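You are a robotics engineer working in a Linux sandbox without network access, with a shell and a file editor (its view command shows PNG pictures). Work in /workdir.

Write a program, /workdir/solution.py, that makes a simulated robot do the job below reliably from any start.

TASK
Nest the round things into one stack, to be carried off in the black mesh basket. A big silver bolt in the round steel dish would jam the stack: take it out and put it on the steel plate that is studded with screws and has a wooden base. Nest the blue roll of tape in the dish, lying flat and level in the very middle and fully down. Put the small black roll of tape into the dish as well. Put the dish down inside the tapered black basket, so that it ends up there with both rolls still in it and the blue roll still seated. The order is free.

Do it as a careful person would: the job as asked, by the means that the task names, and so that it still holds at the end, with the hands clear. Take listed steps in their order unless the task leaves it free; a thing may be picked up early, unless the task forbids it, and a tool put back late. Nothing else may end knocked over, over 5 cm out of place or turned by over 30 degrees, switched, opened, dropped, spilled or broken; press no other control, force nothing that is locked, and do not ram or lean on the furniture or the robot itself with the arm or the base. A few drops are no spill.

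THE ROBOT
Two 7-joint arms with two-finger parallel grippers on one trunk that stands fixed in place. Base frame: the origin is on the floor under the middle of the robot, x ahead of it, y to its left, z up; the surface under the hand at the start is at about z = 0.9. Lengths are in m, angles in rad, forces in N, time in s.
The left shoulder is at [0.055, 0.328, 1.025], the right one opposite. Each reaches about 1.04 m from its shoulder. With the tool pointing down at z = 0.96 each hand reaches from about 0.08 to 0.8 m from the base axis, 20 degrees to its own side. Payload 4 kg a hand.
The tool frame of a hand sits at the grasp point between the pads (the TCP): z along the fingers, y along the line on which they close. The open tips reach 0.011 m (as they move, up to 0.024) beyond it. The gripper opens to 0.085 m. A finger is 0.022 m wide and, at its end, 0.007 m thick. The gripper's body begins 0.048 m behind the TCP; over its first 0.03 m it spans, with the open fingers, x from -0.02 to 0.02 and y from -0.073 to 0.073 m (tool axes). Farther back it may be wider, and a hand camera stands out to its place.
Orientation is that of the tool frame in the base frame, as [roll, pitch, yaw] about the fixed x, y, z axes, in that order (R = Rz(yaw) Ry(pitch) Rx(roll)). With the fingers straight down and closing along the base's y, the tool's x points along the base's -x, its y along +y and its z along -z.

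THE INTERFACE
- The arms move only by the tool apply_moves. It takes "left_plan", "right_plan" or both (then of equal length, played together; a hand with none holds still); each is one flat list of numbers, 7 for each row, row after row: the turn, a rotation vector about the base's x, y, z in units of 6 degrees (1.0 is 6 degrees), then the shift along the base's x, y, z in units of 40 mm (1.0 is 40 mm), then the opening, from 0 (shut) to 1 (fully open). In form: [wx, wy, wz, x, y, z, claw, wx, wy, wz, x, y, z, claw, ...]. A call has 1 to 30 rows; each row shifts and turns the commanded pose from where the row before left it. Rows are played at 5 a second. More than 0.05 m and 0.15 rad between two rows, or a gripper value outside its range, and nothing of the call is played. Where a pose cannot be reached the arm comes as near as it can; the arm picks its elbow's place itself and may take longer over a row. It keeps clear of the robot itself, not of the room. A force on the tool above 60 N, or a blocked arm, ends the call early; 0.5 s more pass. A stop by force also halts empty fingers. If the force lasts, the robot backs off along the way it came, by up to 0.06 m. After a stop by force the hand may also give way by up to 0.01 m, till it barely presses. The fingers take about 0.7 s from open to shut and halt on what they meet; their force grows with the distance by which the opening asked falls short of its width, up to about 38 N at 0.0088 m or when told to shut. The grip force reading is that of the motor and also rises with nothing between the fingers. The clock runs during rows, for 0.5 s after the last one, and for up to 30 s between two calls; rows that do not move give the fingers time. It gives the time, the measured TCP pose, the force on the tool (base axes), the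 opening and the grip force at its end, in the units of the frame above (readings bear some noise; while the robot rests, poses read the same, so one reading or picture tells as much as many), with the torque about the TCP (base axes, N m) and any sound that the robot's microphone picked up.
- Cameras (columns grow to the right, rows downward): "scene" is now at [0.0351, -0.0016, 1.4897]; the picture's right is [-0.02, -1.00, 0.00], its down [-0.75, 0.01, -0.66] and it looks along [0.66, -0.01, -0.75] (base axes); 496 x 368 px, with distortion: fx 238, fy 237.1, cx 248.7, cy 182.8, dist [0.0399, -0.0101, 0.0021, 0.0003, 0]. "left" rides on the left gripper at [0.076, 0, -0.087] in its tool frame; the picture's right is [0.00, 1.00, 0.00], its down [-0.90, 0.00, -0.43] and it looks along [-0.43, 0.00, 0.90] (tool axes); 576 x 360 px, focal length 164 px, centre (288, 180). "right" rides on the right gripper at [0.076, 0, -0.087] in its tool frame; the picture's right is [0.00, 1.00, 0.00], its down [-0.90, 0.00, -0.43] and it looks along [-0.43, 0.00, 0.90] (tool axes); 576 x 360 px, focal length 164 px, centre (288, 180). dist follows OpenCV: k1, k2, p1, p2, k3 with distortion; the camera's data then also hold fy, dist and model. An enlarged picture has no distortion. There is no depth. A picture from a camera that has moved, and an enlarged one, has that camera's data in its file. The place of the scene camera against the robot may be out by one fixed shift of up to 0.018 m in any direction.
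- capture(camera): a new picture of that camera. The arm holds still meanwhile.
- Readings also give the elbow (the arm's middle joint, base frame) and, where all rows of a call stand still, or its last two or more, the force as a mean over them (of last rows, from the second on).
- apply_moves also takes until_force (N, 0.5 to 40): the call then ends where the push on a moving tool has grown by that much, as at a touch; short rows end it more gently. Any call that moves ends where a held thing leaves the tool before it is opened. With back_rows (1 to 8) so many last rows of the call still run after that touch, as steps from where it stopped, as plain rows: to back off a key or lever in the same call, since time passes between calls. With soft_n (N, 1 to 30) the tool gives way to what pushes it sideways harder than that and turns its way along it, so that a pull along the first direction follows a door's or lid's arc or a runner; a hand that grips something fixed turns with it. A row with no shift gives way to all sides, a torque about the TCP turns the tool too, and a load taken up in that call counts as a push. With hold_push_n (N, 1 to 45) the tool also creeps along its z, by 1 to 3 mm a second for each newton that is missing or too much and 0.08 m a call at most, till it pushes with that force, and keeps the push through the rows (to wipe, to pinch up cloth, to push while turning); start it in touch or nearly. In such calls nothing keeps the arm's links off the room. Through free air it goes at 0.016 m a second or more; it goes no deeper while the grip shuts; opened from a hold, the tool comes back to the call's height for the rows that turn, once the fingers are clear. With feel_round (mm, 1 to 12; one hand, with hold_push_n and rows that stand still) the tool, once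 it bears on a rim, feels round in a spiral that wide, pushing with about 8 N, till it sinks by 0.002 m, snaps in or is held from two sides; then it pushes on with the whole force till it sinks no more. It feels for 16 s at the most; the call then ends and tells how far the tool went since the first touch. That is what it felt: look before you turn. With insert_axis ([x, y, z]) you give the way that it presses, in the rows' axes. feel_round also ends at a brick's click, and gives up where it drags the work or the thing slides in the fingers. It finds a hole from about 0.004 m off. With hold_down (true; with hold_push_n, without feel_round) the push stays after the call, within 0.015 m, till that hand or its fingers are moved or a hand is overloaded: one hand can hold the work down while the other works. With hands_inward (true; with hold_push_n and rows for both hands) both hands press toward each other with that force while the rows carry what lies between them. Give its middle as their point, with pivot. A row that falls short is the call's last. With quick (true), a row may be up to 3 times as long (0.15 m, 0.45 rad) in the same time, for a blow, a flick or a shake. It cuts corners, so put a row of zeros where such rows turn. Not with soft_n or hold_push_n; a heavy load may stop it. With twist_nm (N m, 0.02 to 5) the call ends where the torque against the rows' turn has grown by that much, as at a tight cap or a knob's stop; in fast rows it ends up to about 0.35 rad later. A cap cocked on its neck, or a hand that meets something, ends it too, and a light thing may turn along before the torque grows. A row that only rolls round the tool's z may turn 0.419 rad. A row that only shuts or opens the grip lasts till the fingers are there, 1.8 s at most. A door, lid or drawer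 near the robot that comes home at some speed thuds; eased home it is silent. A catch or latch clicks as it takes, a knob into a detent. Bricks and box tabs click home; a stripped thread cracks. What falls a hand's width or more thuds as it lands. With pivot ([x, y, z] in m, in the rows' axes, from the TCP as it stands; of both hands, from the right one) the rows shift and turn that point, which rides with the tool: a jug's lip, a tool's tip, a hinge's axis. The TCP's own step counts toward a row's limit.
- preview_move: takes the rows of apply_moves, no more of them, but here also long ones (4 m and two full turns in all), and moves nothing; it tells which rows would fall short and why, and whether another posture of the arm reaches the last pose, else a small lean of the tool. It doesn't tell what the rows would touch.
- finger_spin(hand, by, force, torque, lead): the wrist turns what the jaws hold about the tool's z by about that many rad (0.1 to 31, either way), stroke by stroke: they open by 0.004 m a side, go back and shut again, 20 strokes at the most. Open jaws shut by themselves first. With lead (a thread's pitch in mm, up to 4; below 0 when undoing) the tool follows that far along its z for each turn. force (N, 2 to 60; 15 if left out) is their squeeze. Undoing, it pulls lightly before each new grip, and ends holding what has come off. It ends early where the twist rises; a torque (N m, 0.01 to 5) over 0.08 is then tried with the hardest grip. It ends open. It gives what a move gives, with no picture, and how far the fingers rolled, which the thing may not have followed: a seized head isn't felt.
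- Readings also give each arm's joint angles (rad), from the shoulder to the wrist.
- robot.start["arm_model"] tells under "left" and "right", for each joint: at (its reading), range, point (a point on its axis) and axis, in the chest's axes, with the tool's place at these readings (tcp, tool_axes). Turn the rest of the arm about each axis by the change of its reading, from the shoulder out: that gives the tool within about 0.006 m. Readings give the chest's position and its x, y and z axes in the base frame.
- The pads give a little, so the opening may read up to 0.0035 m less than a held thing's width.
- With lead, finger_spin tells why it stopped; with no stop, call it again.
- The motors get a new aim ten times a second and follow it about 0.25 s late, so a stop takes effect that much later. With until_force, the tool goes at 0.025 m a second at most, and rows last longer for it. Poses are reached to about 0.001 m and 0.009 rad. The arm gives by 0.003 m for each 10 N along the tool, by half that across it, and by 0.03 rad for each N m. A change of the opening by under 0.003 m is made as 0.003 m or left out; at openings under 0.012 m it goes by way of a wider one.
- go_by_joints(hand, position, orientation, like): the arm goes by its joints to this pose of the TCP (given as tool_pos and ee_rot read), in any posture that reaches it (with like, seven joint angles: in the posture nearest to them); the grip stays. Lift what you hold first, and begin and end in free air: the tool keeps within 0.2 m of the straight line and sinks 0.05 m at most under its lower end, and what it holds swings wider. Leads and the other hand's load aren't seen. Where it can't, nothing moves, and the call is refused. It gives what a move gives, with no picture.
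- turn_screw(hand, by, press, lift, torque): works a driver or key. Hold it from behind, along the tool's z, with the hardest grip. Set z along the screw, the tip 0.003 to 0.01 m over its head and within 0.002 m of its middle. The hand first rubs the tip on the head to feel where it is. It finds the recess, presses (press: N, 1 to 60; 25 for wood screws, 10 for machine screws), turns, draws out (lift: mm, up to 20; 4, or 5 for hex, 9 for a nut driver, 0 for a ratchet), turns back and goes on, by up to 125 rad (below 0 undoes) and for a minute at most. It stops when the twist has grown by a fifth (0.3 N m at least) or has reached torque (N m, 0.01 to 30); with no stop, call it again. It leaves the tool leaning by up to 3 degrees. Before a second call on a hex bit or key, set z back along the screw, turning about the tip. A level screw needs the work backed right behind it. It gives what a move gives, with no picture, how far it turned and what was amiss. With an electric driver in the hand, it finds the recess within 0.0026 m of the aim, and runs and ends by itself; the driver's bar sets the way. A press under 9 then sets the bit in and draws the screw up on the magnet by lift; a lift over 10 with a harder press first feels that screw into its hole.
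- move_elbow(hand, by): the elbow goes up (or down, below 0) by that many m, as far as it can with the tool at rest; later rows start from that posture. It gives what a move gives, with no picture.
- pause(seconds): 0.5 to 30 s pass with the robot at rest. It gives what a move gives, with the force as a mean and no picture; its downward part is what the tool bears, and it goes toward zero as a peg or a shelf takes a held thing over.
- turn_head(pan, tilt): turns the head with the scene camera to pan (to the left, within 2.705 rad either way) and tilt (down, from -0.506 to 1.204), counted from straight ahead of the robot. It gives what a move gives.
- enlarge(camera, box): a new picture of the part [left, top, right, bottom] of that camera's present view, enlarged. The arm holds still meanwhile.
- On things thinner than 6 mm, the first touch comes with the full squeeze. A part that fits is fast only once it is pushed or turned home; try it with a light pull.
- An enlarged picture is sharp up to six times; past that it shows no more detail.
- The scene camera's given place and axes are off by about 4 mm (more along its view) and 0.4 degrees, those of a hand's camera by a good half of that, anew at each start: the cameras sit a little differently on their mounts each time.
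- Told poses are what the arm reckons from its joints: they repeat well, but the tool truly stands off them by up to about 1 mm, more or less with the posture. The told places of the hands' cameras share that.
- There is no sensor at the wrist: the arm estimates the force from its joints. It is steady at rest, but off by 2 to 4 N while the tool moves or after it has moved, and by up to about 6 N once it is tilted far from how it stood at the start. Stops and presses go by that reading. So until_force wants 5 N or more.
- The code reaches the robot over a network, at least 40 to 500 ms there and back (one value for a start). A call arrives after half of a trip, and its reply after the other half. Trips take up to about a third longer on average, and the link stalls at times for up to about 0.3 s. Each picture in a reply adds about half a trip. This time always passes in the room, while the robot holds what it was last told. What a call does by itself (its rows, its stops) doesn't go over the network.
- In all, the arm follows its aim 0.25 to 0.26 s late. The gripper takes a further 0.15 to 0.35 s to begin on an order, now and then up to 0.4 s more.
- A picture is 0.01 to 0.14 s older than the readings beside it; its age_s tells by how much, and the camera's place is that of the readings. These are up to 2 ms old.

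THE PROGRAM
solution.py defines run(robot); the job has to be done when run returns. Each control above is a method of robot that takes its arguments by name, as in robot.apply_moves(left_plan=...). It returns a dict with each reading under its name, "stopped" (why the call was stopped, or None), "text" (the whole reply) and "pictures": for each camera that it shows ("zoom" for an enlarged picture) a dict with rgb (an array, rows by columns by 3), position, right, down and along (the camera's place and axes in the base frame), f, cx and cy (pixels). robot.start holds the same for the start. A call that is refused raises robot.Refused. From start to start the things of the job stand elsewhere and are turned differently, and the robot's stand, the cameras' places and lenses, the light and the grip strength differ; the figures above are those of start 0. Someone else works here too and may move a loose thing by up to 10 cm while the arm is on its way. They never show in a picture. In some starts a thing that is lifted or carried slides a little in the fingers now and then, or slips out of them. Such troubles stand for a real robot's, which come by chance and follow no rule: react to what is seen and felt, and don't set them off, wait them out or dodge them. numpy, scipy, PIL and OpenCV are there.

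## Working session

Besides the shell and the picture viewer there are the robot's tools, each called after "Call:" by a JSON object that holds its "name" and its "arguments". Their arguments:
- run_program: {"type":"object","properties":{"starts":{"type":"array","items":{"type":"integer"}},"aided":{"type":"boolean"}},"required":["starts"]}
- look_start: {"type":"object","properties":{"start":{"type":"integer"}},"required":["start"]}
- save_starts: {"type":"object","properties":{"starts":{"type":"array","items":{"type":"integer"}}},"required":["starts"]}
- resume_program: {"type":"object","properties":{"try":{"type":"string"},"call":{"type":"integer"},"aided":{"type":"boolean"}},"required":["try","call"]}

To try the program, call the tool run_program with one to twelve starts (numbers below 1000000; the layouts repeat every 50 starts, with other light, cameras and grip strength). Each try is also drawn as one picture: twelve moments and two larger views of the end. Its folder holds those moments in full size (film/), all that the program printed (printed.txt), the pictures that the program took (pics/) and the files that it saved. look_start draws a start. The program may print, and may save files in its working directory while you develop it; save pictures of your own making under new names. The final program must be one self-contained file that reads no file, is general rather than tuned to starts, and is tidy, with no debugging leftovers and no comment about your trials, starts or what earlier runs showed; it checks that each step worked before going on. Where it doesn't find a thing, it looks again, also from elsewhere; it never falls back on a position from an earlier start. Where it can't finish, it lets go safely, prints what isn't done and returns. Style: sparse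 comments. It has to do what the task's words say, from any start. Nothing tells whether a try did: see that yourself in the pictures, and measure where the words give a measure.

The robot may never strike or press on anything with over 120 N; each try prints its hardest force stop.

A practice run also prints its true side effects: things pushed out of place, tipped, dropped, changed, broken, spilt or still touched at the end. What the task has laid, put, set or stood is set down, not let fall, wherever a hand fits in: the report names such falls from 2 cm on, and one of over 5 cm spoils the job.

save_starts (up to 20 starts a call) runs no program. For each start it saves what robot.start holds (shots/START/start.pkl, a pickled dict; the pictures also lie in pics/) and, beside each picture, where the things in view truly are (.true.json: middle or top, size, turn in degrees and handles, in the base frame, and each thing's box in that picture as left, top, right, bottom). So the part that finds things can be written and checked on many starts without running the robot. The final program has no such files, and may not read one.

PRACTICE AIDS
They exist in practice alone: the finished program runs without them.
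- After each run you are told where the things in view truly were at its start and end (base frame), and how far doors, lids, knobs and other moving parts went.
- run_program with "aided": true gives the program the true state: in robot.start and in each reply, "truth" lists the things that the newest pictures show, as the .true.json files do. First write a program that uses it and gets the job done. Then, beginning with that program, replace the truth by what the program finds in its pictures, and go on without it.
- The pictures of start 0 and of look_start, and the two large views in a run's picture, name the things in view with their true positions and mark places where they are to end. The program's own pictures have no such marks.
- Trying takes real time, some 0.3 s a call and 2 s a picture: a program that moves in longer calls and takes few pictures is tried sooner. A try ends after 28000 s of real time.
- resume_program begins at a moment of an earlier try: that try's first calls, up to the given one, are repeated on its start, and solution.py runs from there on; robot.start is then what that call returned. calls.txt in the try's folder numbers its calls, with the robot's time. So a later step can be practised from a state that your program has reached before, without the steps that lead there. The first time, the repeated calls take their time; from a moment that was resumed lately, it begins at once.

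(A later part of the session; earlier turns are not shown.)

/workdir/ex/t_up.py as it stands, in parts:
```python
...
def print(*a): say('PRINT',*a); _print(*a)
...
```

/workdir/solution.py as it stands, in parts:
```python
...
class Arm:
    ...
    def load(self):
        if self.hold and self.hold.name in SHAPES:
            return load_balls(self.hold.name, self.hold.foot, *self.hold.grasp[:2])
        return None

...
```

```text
truly, at the end (base frame, m): ten millimetre bolt middle [0.25, 0.135, 0.939], turned 120.0 degrees; steel test plate middle [0.246, 0.14, 0.916], turned 121.0 degrees; masking tape middle [0.67, -0.362, 0.93], turned 112.0 degrees; steel parts dish middle [0.67, -0.361, 0.925], turned -33.0 degrees; insulating tape middle [0.671, -0.363, 0.927], turned -44.0 degrees; waste paper basket middle [0.673, -0.361, 1.045], turned 22.0 degrees; front cover screw middle [0.328, -0.598, 0.941], turned 90.0 degrees; box cover plate middle [0.3, -0.55, 0.941], turned 90.0 degrees; die-cast box middle [0.3, -0.55, 0.92], turned 90.0 degrees; gauge spindle middle [0.34, 0.409, 0.937], turned to 0.0 degrees (shut 0.0, open 122.0); red peak hand middle [0.334, 0.402, 0.932], turned to 0.0 degrees (shut 0.0, open 124.0); sheared bolt head middle [0.47, 0.515, 0.905], turned 105.0 degrees; torque gauge middle [0.34, 0.41, 0.915], turned 90.0 degrees; ten millimetre nut middle [0.55, 0.515, 0.904], turned 90.0 degrees; ten millimetre washer middle [0.58, 0.565, 0.901], turned 115.0 degrees; ratchet screwdriver middle [0.173, -0.369, 0.916], turned -3.0 degrees
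truly, parts that move: gauge spindle turns from 0 (shut) to 122 (open) degrees: 0 at the start, 0 to 0 on the way, 0 at the end; red peak hand turns from 0 (shut) to 124 (open) degrees: 0 at the start, 0 to 0 on the way, 0 at the end; purple case lid turns from 0 (shut) to 191 (open) degrees: 190.6 at the start, 190.6 to 190.6 on the way, 190.6 at the end; shaft clip slides from 0 (shut) to 2 (open) mm: -0 at the start, -0 to -0 on the way, -0 at the end; bar clip slides from 0 (shut) to 2 (open) mm: -0 at the start, -0 to -0 on the way, -0 at the end; clear bit cover turns from 0 (shut) to 200 (open) degrees: 200 at the start, 200 to 200 on the way, 200 at the end; ratchet collar turns from -24 (shut) to 24 (open) degrees: -0 at the start, -0 to -0 on the way, -0 at the end; magnetic bit holder turns from 0 (shut) to 360 (open) degrees: -0 at the start, -0 to -0 on the way, -0 at the end
Setback: the right arm was stopped: stopped in row 12 (right hand): the held thing left the tool; the commanded pose is now the measured one
Setback: the left arm was stopped: stopped in row 7 (left hand): the held thing left the tool; the commanded pose is now the measured one
Setback: the left arm was stopped: stopped in row 6 (left hand): the held thing left the tool; the commanded pose is now the measured one
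Done.

start 565071: the program ran to its end; ended at 434 s after 176 calls; force stops 0; side effects: none; picture: runs/046_start565071/film.png
truly, at the start (base frame, m): ten millimetre bolt middle [0.63, 0.14, 0.923], turned 90.0 degrees; steel test plate middle [0.266, 0.232, 0.916], turned -26.0 degrees; masking tape middle [0.822, 0.381, 0.912], turned -140.0 degrees; steel parts dish middle [0.63, 0.14, 0.921], turned 90.0 degrees; insulating tape middle [0.868, 0.006, 0.909], turned -31.0 degrees; waste paper basket middle [0.635, -0.254, 1.045], turned 160.0 degrees; big hex bolt middle [0.331, 0.229, 0.928], turned -26.0 degrees; gauge spindle middle [0.34, 0.459, 0.937], turned to 0.0 degrees (shut 0.0, open 122.0); red peak hand middle [0.334, 0.452, 0.932], turned to 0.0 degrees (shut 0.0, open 124.0); middle hex bolt middle [0.277, 0.255, 0.928], turned -26.0 degrees; back cover screw middle [0.272, -0.452, 0.941], turned 90.0 degrees; purple case lid middle [0.333, -0.228, 0.909], turned to 190.6 degrees (shut 0.0, open 191.0); torque gauge middle [0.34, 0.46, 0.915], turned 90.0 degrees; small hex bolt middle [0.223, 0.282, 0.927], turned -26.0 degrees; box cover plate middle [0.3, -0.5, 0.941], turned 90.0 degrees; hex socket screw middle [0.294, 0.187, 0.928], turned -26.0 degrees
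truly, at the end (base frame, m): ten millimetre bolt middle [0.271, 0.229, 0.939], turned 152.0 degrees; steel test plate middle [0.266, 0.232, 0.916], turned -26.0 degrees; masking tape middle [0.628, -0.261, 0.93], turned 74.0 degrees; steel parts dish middle [0.628, -0.261, 0.925], turned -30.0 degrees; insulating tape middle [0.628, -0.261, 0.927], turned -28.0 degrees; waste paper basket middle [0.633, -0.26, 1.045], turned 160.0 degrees; box cover plate middle [0.3, -0.5, 0.941], turned 90.0 degrees; gauge spindle middle [0.34, 0.459, 0.937], turned to 0.0 degrees (shut 0.0, open 122.0); red peak hand middle [0.334, 0.452, 0.932], turned to 0.0 degrees (shut 0.0, open 124.0); die-cast box middle [0.3, -0.5, 0.92], turned 90.0 degrees; torque gauge middle [0.34, 0.46, 0.915], turned 90.0 degrees; sheared bolt head middle [0.47, 0.565, 0.905], turned 105.0 degrees; ten millimetre nut middle [0.55, 0.565, 0.904], turned 90.0 degrees; lid middle [0.23, -0.82, 1.053], turned 110.0 degrees; ten millimetre washer middle [0.58, 0.615, 0.901], turned 115.0 degrees; yellow rag middle [0.47, -0.76, 0.903], its own corners [[0.615, -0.865, 0.902], [0.58, -0.628, 0.904], [0.327, -0.657, 0.901], [0.359, -0.901, 0.903]], 95% lying open
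truly, parts that move: gauge spindle turns from 0 (shut) to 122 (open) degrees: 0 at the start, 0 to 0 on the way, 0 at the end; red peak hand turns from 0 (shut) to 124 (open) degrees: 0 at the start, 0 to 0 on the way, 0 at the end; purple case lid turns from 0 (shut) to 191 (open) degrees: 190.6 at the start, 190.6 to 190.6 on the way, 190.6 at the end; shaft clip slides from 0 (shut) to 2 (open) mm: -0 at the start, -0 to -0 on the way, -0 at the end; clear bit cover turns from 0 (shut) to 200 (open) degrees: 200 at the start, 200 to 200 on the way, 200 at the end; ratchet collar turns from -24 (shut) to 24 (open) degrees: -0 at the start, -0 to -0 on the way, -0 at the end; magnetic bit holder turns from 0 (shut) to 360 (open) degrees: -0 at the start, -0 to -0 on the way, -0 at the end
Done.

start 354189: the program ran to its end; ended at 360 s after 156 calls; force stops 0; side effects: none; picture: runs/046_start354189/film.png
truly, at the start (base frame, m): ten millimetre bolt middle [0.63, 0.04, 0.923], turned 90.0 degrees; steel test plate middle [0.244, 0.181, 0.916], turned 5.0 degrees; masking tape middle [0.745, 0.196, 0.912], turned 91.0 degrees; steel parts dish middle [0.63, 0.04, 0.921], turned 90.0 degrees; insulating tape middle [0.821, -0.046, 0.909], turned -180.0 degrees; waste paper basket middle [0.63, -0.25, 1.045], turned 90.0 degrees; gauge spindle middle [0.34, 0.359, 0.937], turned to 0.0 degrees (shut 0.0, open 122.0); red peak hand middle [0.334, 0.352, 0.932], turned to 0.0 degrees (shut 0.0, open 124.0); torque gauge middle [0.34, 0.36, 0.915], turned 90.0 degrees; purple case lid middle [0.333, -0.328, 0.909], turned to 190.6 degrees (shut 0.0, open 191.0); extension bar middle [0.273, -0.245, 0.932], turned -90.0 degrees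; big hex bolt middle [0.301, 0.213, 0.928], turned 5.0 degrees; screwdriver set case middle [0.335, -0.226, 0.919], turned 90.0 degrees; seven millimetre socket middle [0.298, -0.217, 0.923], turned 79.0 degrees; hex bit middle [0.426, -0.189, 0.925], turned 90.0 degrees; eight millimetre socket middle [0.298, -0.201, 0.923], turned 116.0 degrees
truly, at the end (base frame, m): ten millimetre bolt middle [0.249, 0.182, 0.939], turned -176.0 degrees; steel test plate middle [0.244, 0.181, 0.916], turned 5.0 degrees; masking tape middle [0.622, -0.26, 0.93], turned -25.0 degrees; steel parts dish middle [0.622, -0.259, 0.925], turned -22.0 degrees; insulating tape middle [0.623, -0.26, 0.927], turned -177.0 degrees; waste paper basket middle [0.627, -0.257, 1.045], turned 90.0 degrees; box cover plate middle [0.3, -0.6, 0.941], turned 90.0 degrees; front cover screw middle [0.328, -0.648, 0.941], turned 90.0 degrees; die-cast box middle [0.3, -0.6, 0.92], turned 90.0 degrees; sheared bolt head middle [0.47, 0.465, 0.905], turned 105.0 degrees; gauge spindle middle [0.34, 0.359, 0.937], turned to 0.0 degrees (shut 0.0, open 122.0); red peak hand middle [0.334, 0.352, 0.932], turned to 0.0 degrees (shut 0.0, open 124.0); torque gauge middle [0.34, 0.36, 0.915], turned 90.0 degrees; ten millimetre nut middle [0.55, 0.465, 0.904], turned 90.0 degrees; ten millimetre washer middle [0.58, 0.515, 0.901], turned 115.0 degrees; purple case lid middle [0.333, -0.328, 0.909], turned to 190.6 degrees (shut 0.0, open 191.0)
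truly, parts that move: gauge spindle turns from 0 (shut) to 122 (open) degrees: 0 at the start, 0 to 0 on the way, 0 at the end; red peak hand turns from 0 (shut) to 124 (open) degrees: 0 at the start, 0 to 0 on the way, 0 at the end; purple case lid turns from 0 (shut) to 191 (open) degrees: 190.6 at the start, 190.6 to 190.6 on the way, 190.6 at the end; ratchet collar turns from -24 (shut) to 24 (open) degrees: -0 at the start, -0 to -0 on the way, -0 at the end; clear bit cover turns from 0 (shut) to 200 (open) degrees: 200 at the start, 200 to 200 on the way, 200 at the end; magnetic bit holder turns from 0 (shut) to 360 (open) degrees: -0 at the start, -0 to -0 on the way, -0 at the end
Done.

start 872113: the program ran to its end; ended at 408 s after 187 calls; force stops 0; side effects: none; picture: runs/046_start872113/film.png
truly, at the start (base frame, m): ten millimetre bolt middle [0.68, 0.04, 0.923], turned 90.0 degrees; steel test plate middle [0.351, 0.162, 0.916], turned 7.0 degrees; masking tape middle [0.841, 0.254, 0.912], turned -101.0 degrees; steel parts dish middle [0.68, 0.04, 0.921], turned 90.0 degrees; insulating tape middle [0.838, -0.03, 0.909], turned 80.0 degrees; waste paper basket middle [0.695, -0.341, 1.045], turned -178.0 degrees; gauge spindle middle [0.39, 0.359, 0.937], turned to 0.0 degrees (shut 0.0, open 122.0); red peak hand middle [0.384, 0.352, 0.932], turned to 0.0 degrees (shut 0.0, open 124.0); torque gauge middle [0.39, 0.36, 0.915], turned 90.0 degrees; purple case lid middle [0.383, -0.328, 0.909], turned to 190.6 degrees (shut 0.0, open 191.0); extension bar middle [0.323, -0.245, 0.932], turned -90.0 degrees; seven millimetre socket middle [0.348, -0.217, 0.923], turned 79.0 degrees; six millimetre socket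 middle [0.322, -0.217, 0.923], turned 92.0 degrees; big hex bolt middle [0.407, 0.196, 0.928], turned 7.0 degrees; screwdriver set case middle [0.385, -0.226, 0.919], turned 90.0 degrees; eight millimetre socket middle [0.348, -0.201, 0.923], turned 116.0 degrees
truly, at the end (base frame, m): ten millimetre bolt middle [0.357, 0.164, 0.939], turned -174.0 degrees; steel test plate middle [0.351, 0.162, 0.916], turned 7.0 degrees; masking tape middle [0.683, -0.348, 0.93], turned -121.0 degrees; steel parts dish middle [0.683, -0.349, 0.925], turned -32.0 degrees; insulating tape middle [0.687, -0.345, 0.927], turned 49.0 degrees; waste paper basket middle [0.694, -0.351, 1.045], turned -178.0 degrees; box cover plate middle [0.35, -0.6, 0.941], turned 90.0 degrees; front cover screw middle [0.378, -0.648, 0.941], turned 90.0 degrees; die-cast box middle [0.35, -0.6, 0.92], turned 90.0 degrees; gauge spindle middle [0.39, 0.359, 0.937], turned to 0.0 degrees (shut 0.0, open 122.0); red peak hand middle [0.384, 0.352, 0.932], turned to 0.0 degrees (shut 0.0, open 124.0); torque gauge middle [0.39, 0.36, 0.915], turned 90.0 degrees; ratchet screwdriver middle [0.223, -0.419, 0.916], turned -3.0 degrees; purple case lid middle [0.383, -0.328, 0.909], turned to 190.6 degrees (shut 0.0, open 191.0); ratchet collar middle [0.227, -0.358, 0.917], turned to -0.0 degrees (shut -24.0, open 24.0); ten millimetre nut middle [0.6, 0.465, 0.904], turned 90.0 degrees
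truly, parts that move: gauge spindle turns from 0 (shut) to 122 (open) degrees: 0 at the start, 0 to 0 on the way, 0 at the end; red peak hand turns from 0 (shut) to 124 (open) degrees: 0 at the start, 0 to 0 on the way, 0 at the end; purple case lid turns from 0 (shut) to 191 (open) degrees: 190.6 at the start, 190.6 to 190.6 on the way, 190.6 at the end; magnetic bit holder turns from 0 (shut) to 360 (open) degrees: -0 at the start, -0 to -0 on the way, -0 at the end; ratchet collar turns from -24 (shut) to 24 (open) degrees: -0 at the start, -0 to -0 on the way, -0 at the end; clear bit cover turns from 0 (shut) to 200 (open) degrees: 200 at the start, 200 to 200 on the way, 200 at the end
Setback: the right arm was stopped: stopped in row 9 (right hand): the held thing left the tool; the commanded pose is now the measured one
Done.

start 788760: the program ran to its end; ended at 330 s after 150 calls; force stops 0; side effects: none; picture: runs/046_start788760/film.png
truly, at the start (base frame, m): ten millimetre bolt middle [0.63, 0.04, 0.923], turned 90.0 degrees; steel test plate middle [0.303, 0.194, 0.916], turned 172.0 degrees; masking tape middle [0.799, 0.191, 0.912], turned 116.0 degrees; steel parts dish middle [0.63, 0.04, 0.921], turned 90.0 degrees; insulating tape middle [0.825, -0.024, 0.909], turned -118.0 degrees; waste paper basket middle [0.629, -0.345, 1.045], turned 12.0 degrees; gauge spindle middle [0.34, 0.359, 0.937], turned to 0.0 degrees (shut 0.0, open 122.0); red peak hand middle [0.334, 0.352, 0.932], turned to 0.0 degrees (shut 0.0, open 124.0); torque gauge middle [0.34, 0.36, 0.915], turned 90.0 degrees; purple case lid middle [0.333, -0.328, 0.909], turned to 190.6 degrees (shut 0.0, open 191.0); ribbed cross-head screw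 middle [0.351, 0.216, 0.928], turned 172.0 degrees; slotted screw middle [0.322, 0.22, 0.928], turned 172.0 degrees; extension bar middle [0.273, -0.245, 0.932], turned -90.0 degrees; star screw middle [0.292, 0.224, 0.928], turned 172.0 degrees; screwdriver set case middle [0.335, -0.226, 0.919], turned 90.0 degrees; seven millimetre socket middle [0.298, -0.217, 0.923], turned 79.0 degrees
truly, at the end (base frame, m): ten millimetre bolt middle [0.312, 0.195, 0.939], turned 171.0 degrees; steel test plate middle [0.303, 0.194, 0.916], turned 172.0 degrees; masking tape middle [0.626, -0.352, 0.93], turned 41.0 degrees; steel parts dish middle [0.626, -0.352, 0.925], turned -36.0 degrees; insulating tape middle [0.626, -0.352, 0.927], turned -131.0 degrees; waste paper basket middle [0.628, -0.35, 1.045], turned 12.0 degrees; box cover plate middle [0.3, -0.6, 0.941], turned 90.0 degrees; front cover screw middle [0.328, -0.648, 0.941], turned 90.0 degrees; die-cast box middle [0.3, -0.6, 0.92], turned 90.0 degrees; sheared bolt head middle [0.47, 0.465, 0.905], turned 105.0 degrees; gauge spindle middle [0.34, 0.359, 0.937], turned to 0.0 degrees (shut 0.0, open 122.0); red peak hand middle [0.334, 0.352, 0.932], turned to 0.0 degrees (shut 0.0, open 124.0); torque gauge middle [0.34, 0.36, 0.915], turned 90.0 degrees; ten millimetre nut middle [0.55, 0.465, 0.904], turned 90.0 degrees; purple case lid middle [0.333, -0.328, 0.909], turned to 190.6 degrees (shut 0.0, open 191.0); ratchet screwdriver middle [0.173, -0.419, 0.916], turned -3.0 degrees
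truly, parts that move: gauge spindle turns from 0 (shut) to 122 (open) degrees: 0 at the start, 0 to 0 on the way, 0 at the end; red peak hand turns from 0 (shut) to 124 (open) degrees: 0 at the start, 0 to 0 on the way, 0 at the end; purple case lid turns from 0 (shut) to 191 (open) degrees: 190.6 at the start, 190.6 to 190.6 on the way, 190.6 at the end; ratchet collar turns from -24 (shut) to 24 (open) degrees: -0 at the start, -0 to -0 on the way, -0 at the end; clear bit cover turns from 0 (shut) to 200 (open) degrees: 200 at the start, 200 to 200 on the way, 200 at the end; magnetic bit holder turns from 0 (shut) to 360 (open) degrees: -0 at the start, -0 to -0 on the way, -0 at the end
Done.

start 556333: the program ran to its end; ended at 398 s after 172 calls; force stops 0; side effects: none; picture: runs/046_start556333/film.png
truly, at the start (base frame, m): ten millimetre bolt middle [0.63, 0.09, 0.923], turned 90.0 degrees; steel test plate middle [0.281, 0.053, 0.916], turned -120.0 degrees; masking tape middle [0.788, 0.312, 0.912], turned -135.0 degrees; steel parts dish middle [0.63, 0.09, 0.921], turned 90.0 degrees; insulating tape middle [0.793, 0.146, 0.909], turned 12.0 degrees; waste paper basket middle [0.627, -0.222, 1.045], turned 107.0 degrees; gauge spindle middle [0.34, 0.409, 0.937], turned to 0.0 degrees (shut 0.0, open 122.0); red peak hand middle [0.334, 0.402, 0.932], turned to 0.0 degrees (shut 0.0, open 124.0); torque gauge middle [0.34, 0.41, 0.915], turned 90.0 degrees; purple case lid middle [0.333, -0.278, 0.909], turned to 190.6 degrees (shut 0.0, open 191.0); shaft clip middle [0.298, -0.206, 0.925], slid to -0.0 (shut 0.0, open 0.002); extension bar middle [0.273, -0.195, 0.932], turned -90.0 degrees; back cover screw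 middle [0.272, -0.502, 0.941], turned 90.0 degrees; ribbed cross-head bit middle [0.38, -0.161, 0.925], turned 90.0 degrees; screwdriver set case middle [0.335, -0.176, 0.919], turned 90.0 degrees; seven millimetre socket middle [0.298, -0.167, 0.923], turned 79.0 degrees
truly, at the end (base frame, m): ten millimetre bolt middle [0.278, 0.048, 0.939], turned 59.0 degrees; steel test plate middle [0.281, 0.053, 0.916], turned -120.0 degrees; masking tape middle [0.623, -0.229, 0.93], turned 103.0 degrees; steel parts dish middle [0.622, -0.229, 0.925], turned -20.0 degrees; insulating tape middle [0.623, -0.23, 0.927], turned -2.0 degrees; waste paper basket middle [0.627, -0.225, 1.045], turned 107.0 degrees; front cover screw middle [0.328, -0.598, 0.941], turned 90.0 degrees; box cover plate middle [0.3, -0.55, 0.941], turned 90.0 degrees; die-cast box middle [0.3, -0.55, 0.92], turned 90.0 degrees; gauge spindle middle [0.34, 0.409, 0.937], turned to 0.0 degrees (shut 0.0, open 122.0); red peak hand middle [0.334, 0.402, 0.932], turned to 0.0 degrees (shut 0.0, open 124.0); sheared bolt head middle [0.47, 0.515, 0.905], turned 105.0 degrees; torque gauge middle [0.34, 0.41, 0.915], turned 90.0 degrees; ten millimetre nut middle [0.55, 0.515, 0.904], turned 90.0 degrees; ten millimetre washer middle [0.58, 0.565, 0.901], turned 115.0 degrees; ratchet screwdriver middle [0.173, -0.369, 0.916], turned -3.0 degrees
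truly, parts that move: gauge spindle turns from 0 (shut) to 122 (open) degrees: 0 at the start, 0 to 0 on the way, 0 at the end; red peak hand turns from 0 (shut) to 124 (open) degrees: 0 at the start, 0 to 0 on the way, 0 at the end; purple case lid turns from 0 (shut) to 191 (open) degrees: 190.6 at the start, 190.6 to 190.6 on the way, 190.6 at the end; shaft clip slides from 0 (shut) to 2 (open) mm: -0 at the start, -0 to -0 on the way, -0 at the end; clear bit cover turns from 0 (shut) to 200 (open) degrees: 200 at the start, 200 to 200 on the way, 200 at the end; ratchet collar turns from -24 (shut) to 24 (open) degrees: -0 at the start, -0 to -0 on the way, -0 at the end; magnetic bit holder turns from 0 (shut) to 360 (open) degrees: -0 at the start, -0 to -0 on the way, -0 at the end
Done.
```

```bash
cd /workdir && cmp solution.py final_v4.py && echo same; ls runs | tail -14; cat runs/046_start533790/printed.txt | tail -40
```

```text
same
045_start1023
045_start3007
046_start230774
046_start354189
046_start406244
046_start453569
046_start533790
046_start556333
046_start565071
046_start693443
046_start788760
046_start872113
046_start925425
046_start926734
Setback: the right arm was stopped: stopped in row 12 (right hand): the held thing left the tool; the commanded pose is now the measured one
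Setback: the left arm was stopped: stopped in row 7 (left hand): the held thing left the tool; the commanded pose is now the measured one
Setback: the left arm was stopped: stopped in row 6 (left hand): the held thing left the tool; the commanded pose is now the measured one
Done.
```

View /workdir/runs/046_start533790/film.png

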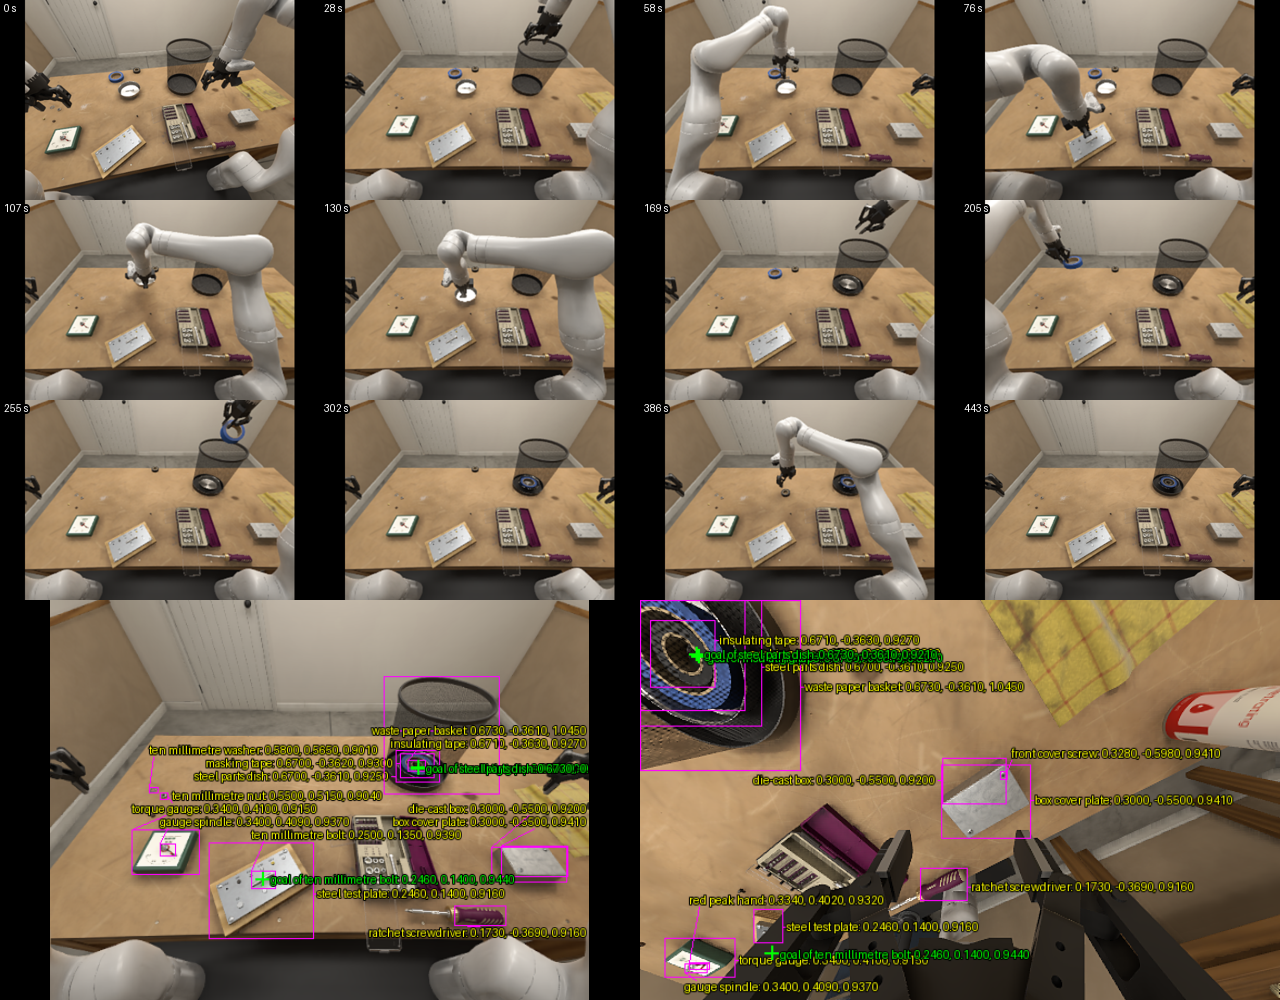

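```bash
cd /workdir/runs/046_start533790 && ls . film && ls pics | head -30 && head -30 calls.txt | cut -c1-200
```

```text
.:
calls.txt
film
film.png
pics
printed.txt
solution.py

film:
00_0s.png
01_28s.png
02_58s.png
03_76s.png
04_107s.png
05_130s.png
06_169s.png
07_205s.png
08_255s.png
09_302s.png
10_386s.png
11_443s.png
000_left.json
000_left.png
000_right.json
000_right.png
000_scene.json
000_scene.png
004_zoom.json
004_zoom.png
008_zoom.json
008_zoom.png
010_zoom.json
010_zoom.png
013_zoom.json
013_zoom.png
015_zoom.json
015_zoom.png
018_zoom.json
018_zoom.png
019_zoom.json
019_zoom.png
020_zoom.json
020_zoom.png
021_zoom.json
021_zoom.png
022_zoom.json
022_zoom.png
023_zoom.json
023_zoom.png
027_zoom.json
027_zoom.png
1 2.2 s apply_moves
2 9.9 s go_by_joints
3 10.1 s enlarge
4 12.4 s apply_moves
5 21.1 s go_by_joints
6 21.3 s enlarge
7 22.6 s turn_head
8 22.8 s enlarge
9 28.1 s apply_moves
10 28.3 s enlarge
11 30.8 s apply_moves
12 30.9 s enlarge
13 36.3 s apply_moves
14 36.4 s enlarge
15 36.8 s enlarge
16 37.1 s enlarge
17 37.4 s enlarge
18 37.7 s enlarge
19 38.0 s enlarge
20 40.7 s apply_moves
21 46.0 s apply_moves
22 46.1 s enlarge
23 46.4 s enlarge
24 49.3 s apply_moves
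25 49.4 s enlarge
26 49.7 s enlarge
27 52.7 s apply_moves
28 54.5 s apply_moves
29 57.8 s apply_moves
30 62.1 s apply_moves
```

```bash
cd /workdir/runs/046_start533790 && python3 -c "
from PIL import Image
fs=['film/00_0s.png','film/01_28s.png','film/02_58s.png','film/03_76s.png','film/04_107s.png','film/06_169s.png']
ims=[Image.open(f).convert('RGB') for f in fs]
w,h=ims[0].size
o=Image.new('RGB',(w*3,h*2))
for i,m in enumerate(ims): o.paste(m,((i%3)*w,(i//3)*h))
o.save('/tmp/v533790.png'); print(o.size)
"
```

```text
(1920, 800)
```

View /tmp/v533790.png

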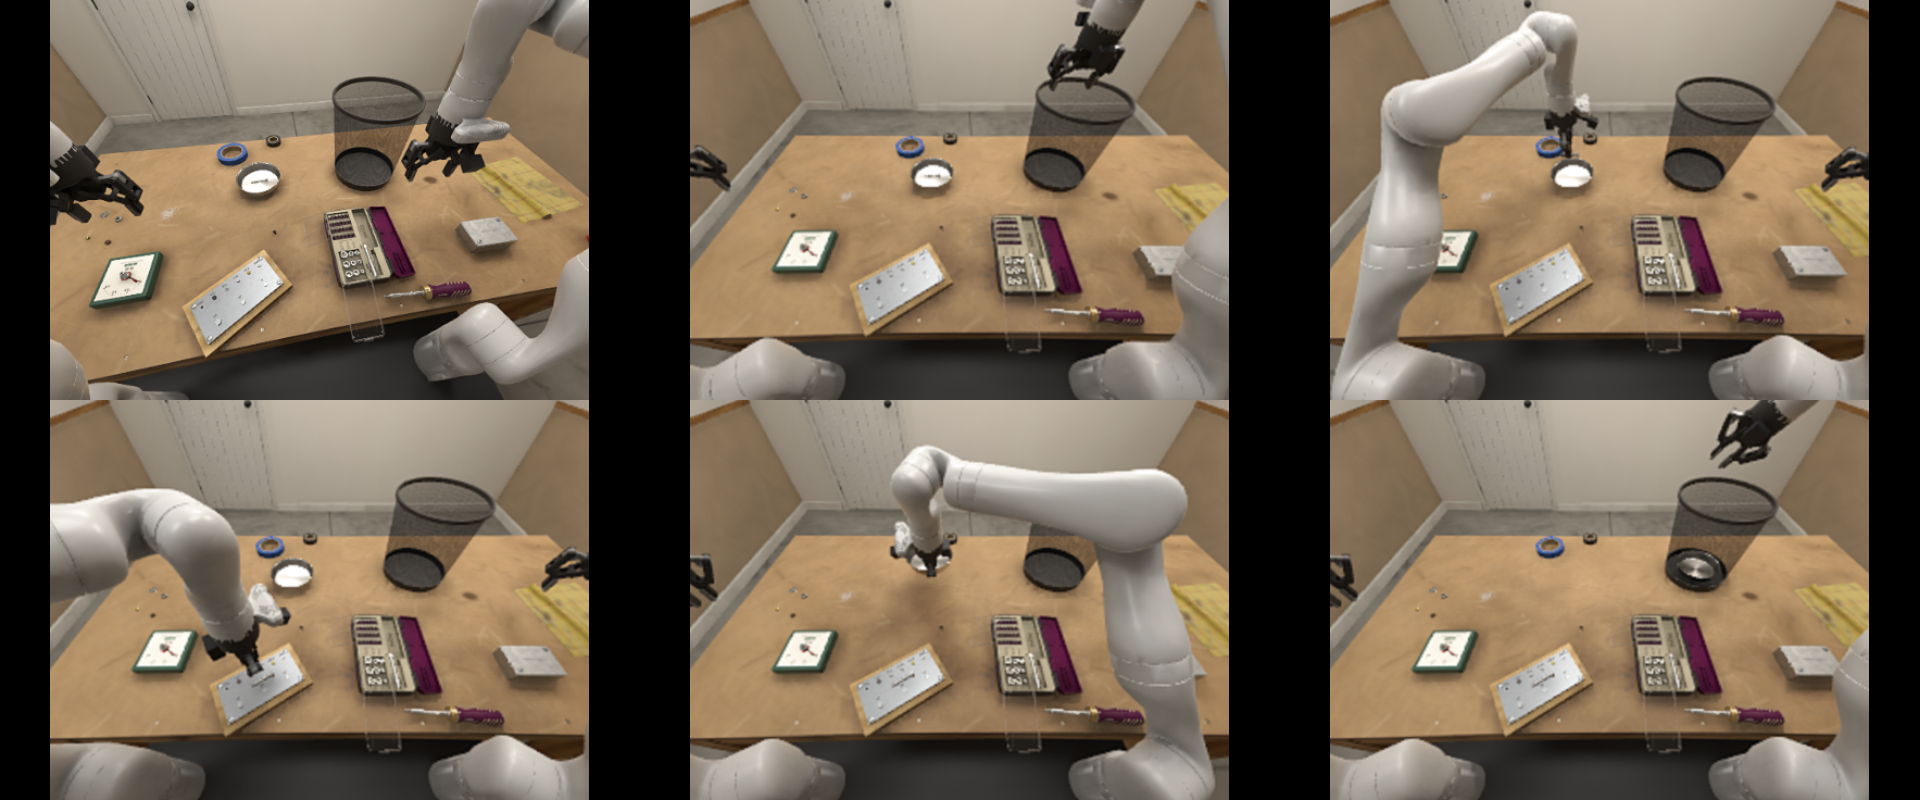

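Call:
{"name": "save_starts", "arguments": {"starts": [533790]}}

```text
shots/533790: start.pkl, pics/000_scene.true.json, pics/000_right.true.json, pics/000_left.true.json
```

```bash
cd /workdir/runs/046_start533790 && for f in 000_scene 004_zoom 008_zoom 010_zoom 013_zoom; do echo $f; cat pics/$f.json | tr -d ' \n' | cut -c1-500; echo; done; grep -n "def run" -A45 /workdir/solution.py | head -120
```

```text
000_scene
{"position":[0.0324,-0.015,1.4875],"right":[-0.1674,-0.9859,0.0],"down":[-0.753,0.1278,-0.6455],"along":[0.6364,-0.1081,-0.7637],"f":212.0,"cx":248.7,"cy":182.8,"fy":211.3,"dist":[0.0399,-0.0101,0.0021,0.0003,0],"model":"radial","age_s":0.07}

004_zoom
{"position":[0.4276,0.5899,1.2082],"right":[0.5751,-0.8181,0.0052],"down":[-0.7399,-0.5173,0.4301],"along":[-0.3491,-0.2512,-0.9028],"f":399.5,"cx":288.0,"cy":41.4,"age_s":0.084}

008_zoom
{"position":[0.4285,-0.5928,1.2078],"right":[-0.5723,-0.82,0.0009],"down":[-0.74,0.5169,0.4304],"along":[-0.3534,0.2456,-0.9027],"f":396.9,"cx":285.6,"cy":41.1,"age_s":0.075}

010_zoom
{"position":[0.0336,-0.0001,1.4875],"right":[-0.0006,-1.0,0.0],"down":[-0.7637,0.0004,-0.6455],"along":[0.6455,-0.0004,-0.7637],"f":216.8,"cx":248.8,"cy":184.1,"age_s":0.085}

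013_zoom
{"position":[0.6659,-0.2779,1.3514],"right":[0.0892,-0.996,0.0002],"down":[-0.9876,-0.0885,0.1291],"along":[-0.1286,-0.0118,-0.9916],"f":182.3,"cx":287.4,"cy":185.5,"age_s":0.079}

1619:def run(robot):
1620-    Job(robot).do()
```

```bash
cd /workdir && python3 - <<'E'
import json, numpy as np
from PIL import Image, ImageDraw
t=json.load(open('shots/533790/pics/000_scene.true.json'))
things=t if isinstance(t,list) else t.get('things',t)
for th in things:
    if 'basket' in str(th): print(th)
E
grep -n "def do" -A50 solution.py | head -90
```

```text
{'name': 'waste paper basket', 'centre': [0.64, -0.292, 1.045], 'size': [0.26, 0.26, 0.29], 'yaw': 23.0, 'tilt': 0, 'foot_top_z': [0.9, 1.19], 'box': [260, 69, 346, 176]}
1611:    def do(self):
1612-        try:
1613-            self.work()
1614-        finally:
1615-            self.stand_back()
1616-            print("\n".join(f"Not done: {words}" for words in self.lacks()) or "Done.")
1617-
1618-
1619-def run(robot):
1620-    Job(robot).do()
```

```bash
cd /workdir/runs/046_start533790 && python3 - <<'E'
import json, numpy as np
from PIL import Image, ImageDraw
out=[]
for f in ['000_scene','008_zoom','010_zoom','013_zoom']:
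    c=json.load(open(f'pics/{f}.json')); im=Image.open(f'pics/{f}.png').convert('RGB'); d=ImageDraw.Draw(im)
    for xy,col in (((0.64,-0.292),'red'),((0.673,-0.361),'lime')):
        for z,r in ((1.19,.128),(0.9,.085)):
            for a in np.linspace(0,6.283,60):
                p=np.array([xy[0]+r*np.cos(a),xy[1]+r*np.sin(a),z])-c['position']
                w=p@c['along']
                if w<=0.01: continue
                u=c['cx']+c['f']*(p@c['right'])/w; v=c['cy']+c['f']*(p@c['down'])/w
                d.ellipse([u-1,v-1,u+1,v+1],fill=col)
    out.append(im)
o=Image.new('RGB',(1152,736))
for i,m in enumerate(out): o.paste(m,((i%2)*576,(i//2)*368))
o.save('/tmp/b.png')
E
grep -n "def work" -A40 /workdir/solution.py | head -70
```

```text
1586:    def work(self):
1587-        if not self.insist(self.get_ready):
1588-            return
1589-        self.insist(self.move_bolt)
1590-        if self.bolt_in_dish() or not self.insist(self.move_dish):
1591-            return
1592-        self.insist(self.nest_blue)
1593-        if self.seated("blue") and self.insist(self.nest_black):
1594-            self.insist(self.move_bolt)
1595-
1596-    def stand_back(self):
1597-        for action, arm in product((self.empty_hand, self.let_go, self.park), self.arms):
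1598-            try:
1599-                if "basket" in self.at:
1600-                    action(arm)
1601-            except Trouble as trouble:
1602-                print(f"Setback: {trouble}")
1603-
1604-    def lacks(self):
1605-        goals = {"the bolt is not on the steel plate": "bolt" in self.at and self.on_plate(self.at["bolt"]),
1606-                 "the dish is not in the basket": "dish" in self.at and self.in_basket(self.at["dish"]),
1607-                 "the blue roll is not seated in the middle of the dish": self.seated("blue", 2 * CENTRED),
1608-                 "the black roll is not in the dish": self.seated("black")}
1609-        return [words for words, met in goals.items() if not met]
1610-
1611-    def do(self):
1612-        try:
1613-            self.work()
1614-        finally:
1615-            self.stand_back()
1616-            print("\n".join(f"Not done: {words}" for words in self.lacks()) or "Done.")
1617-
1618-
1619-def run(robot):
1620-    Job(robot).do()
```

View /tmp/b.png

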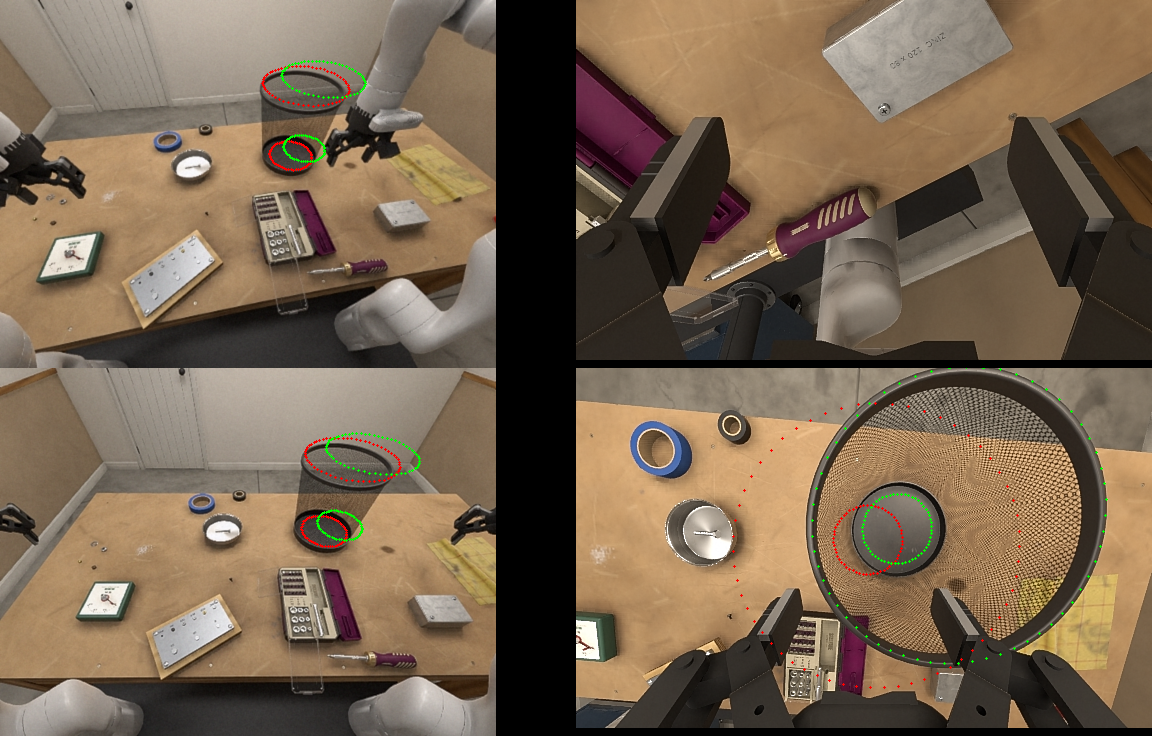

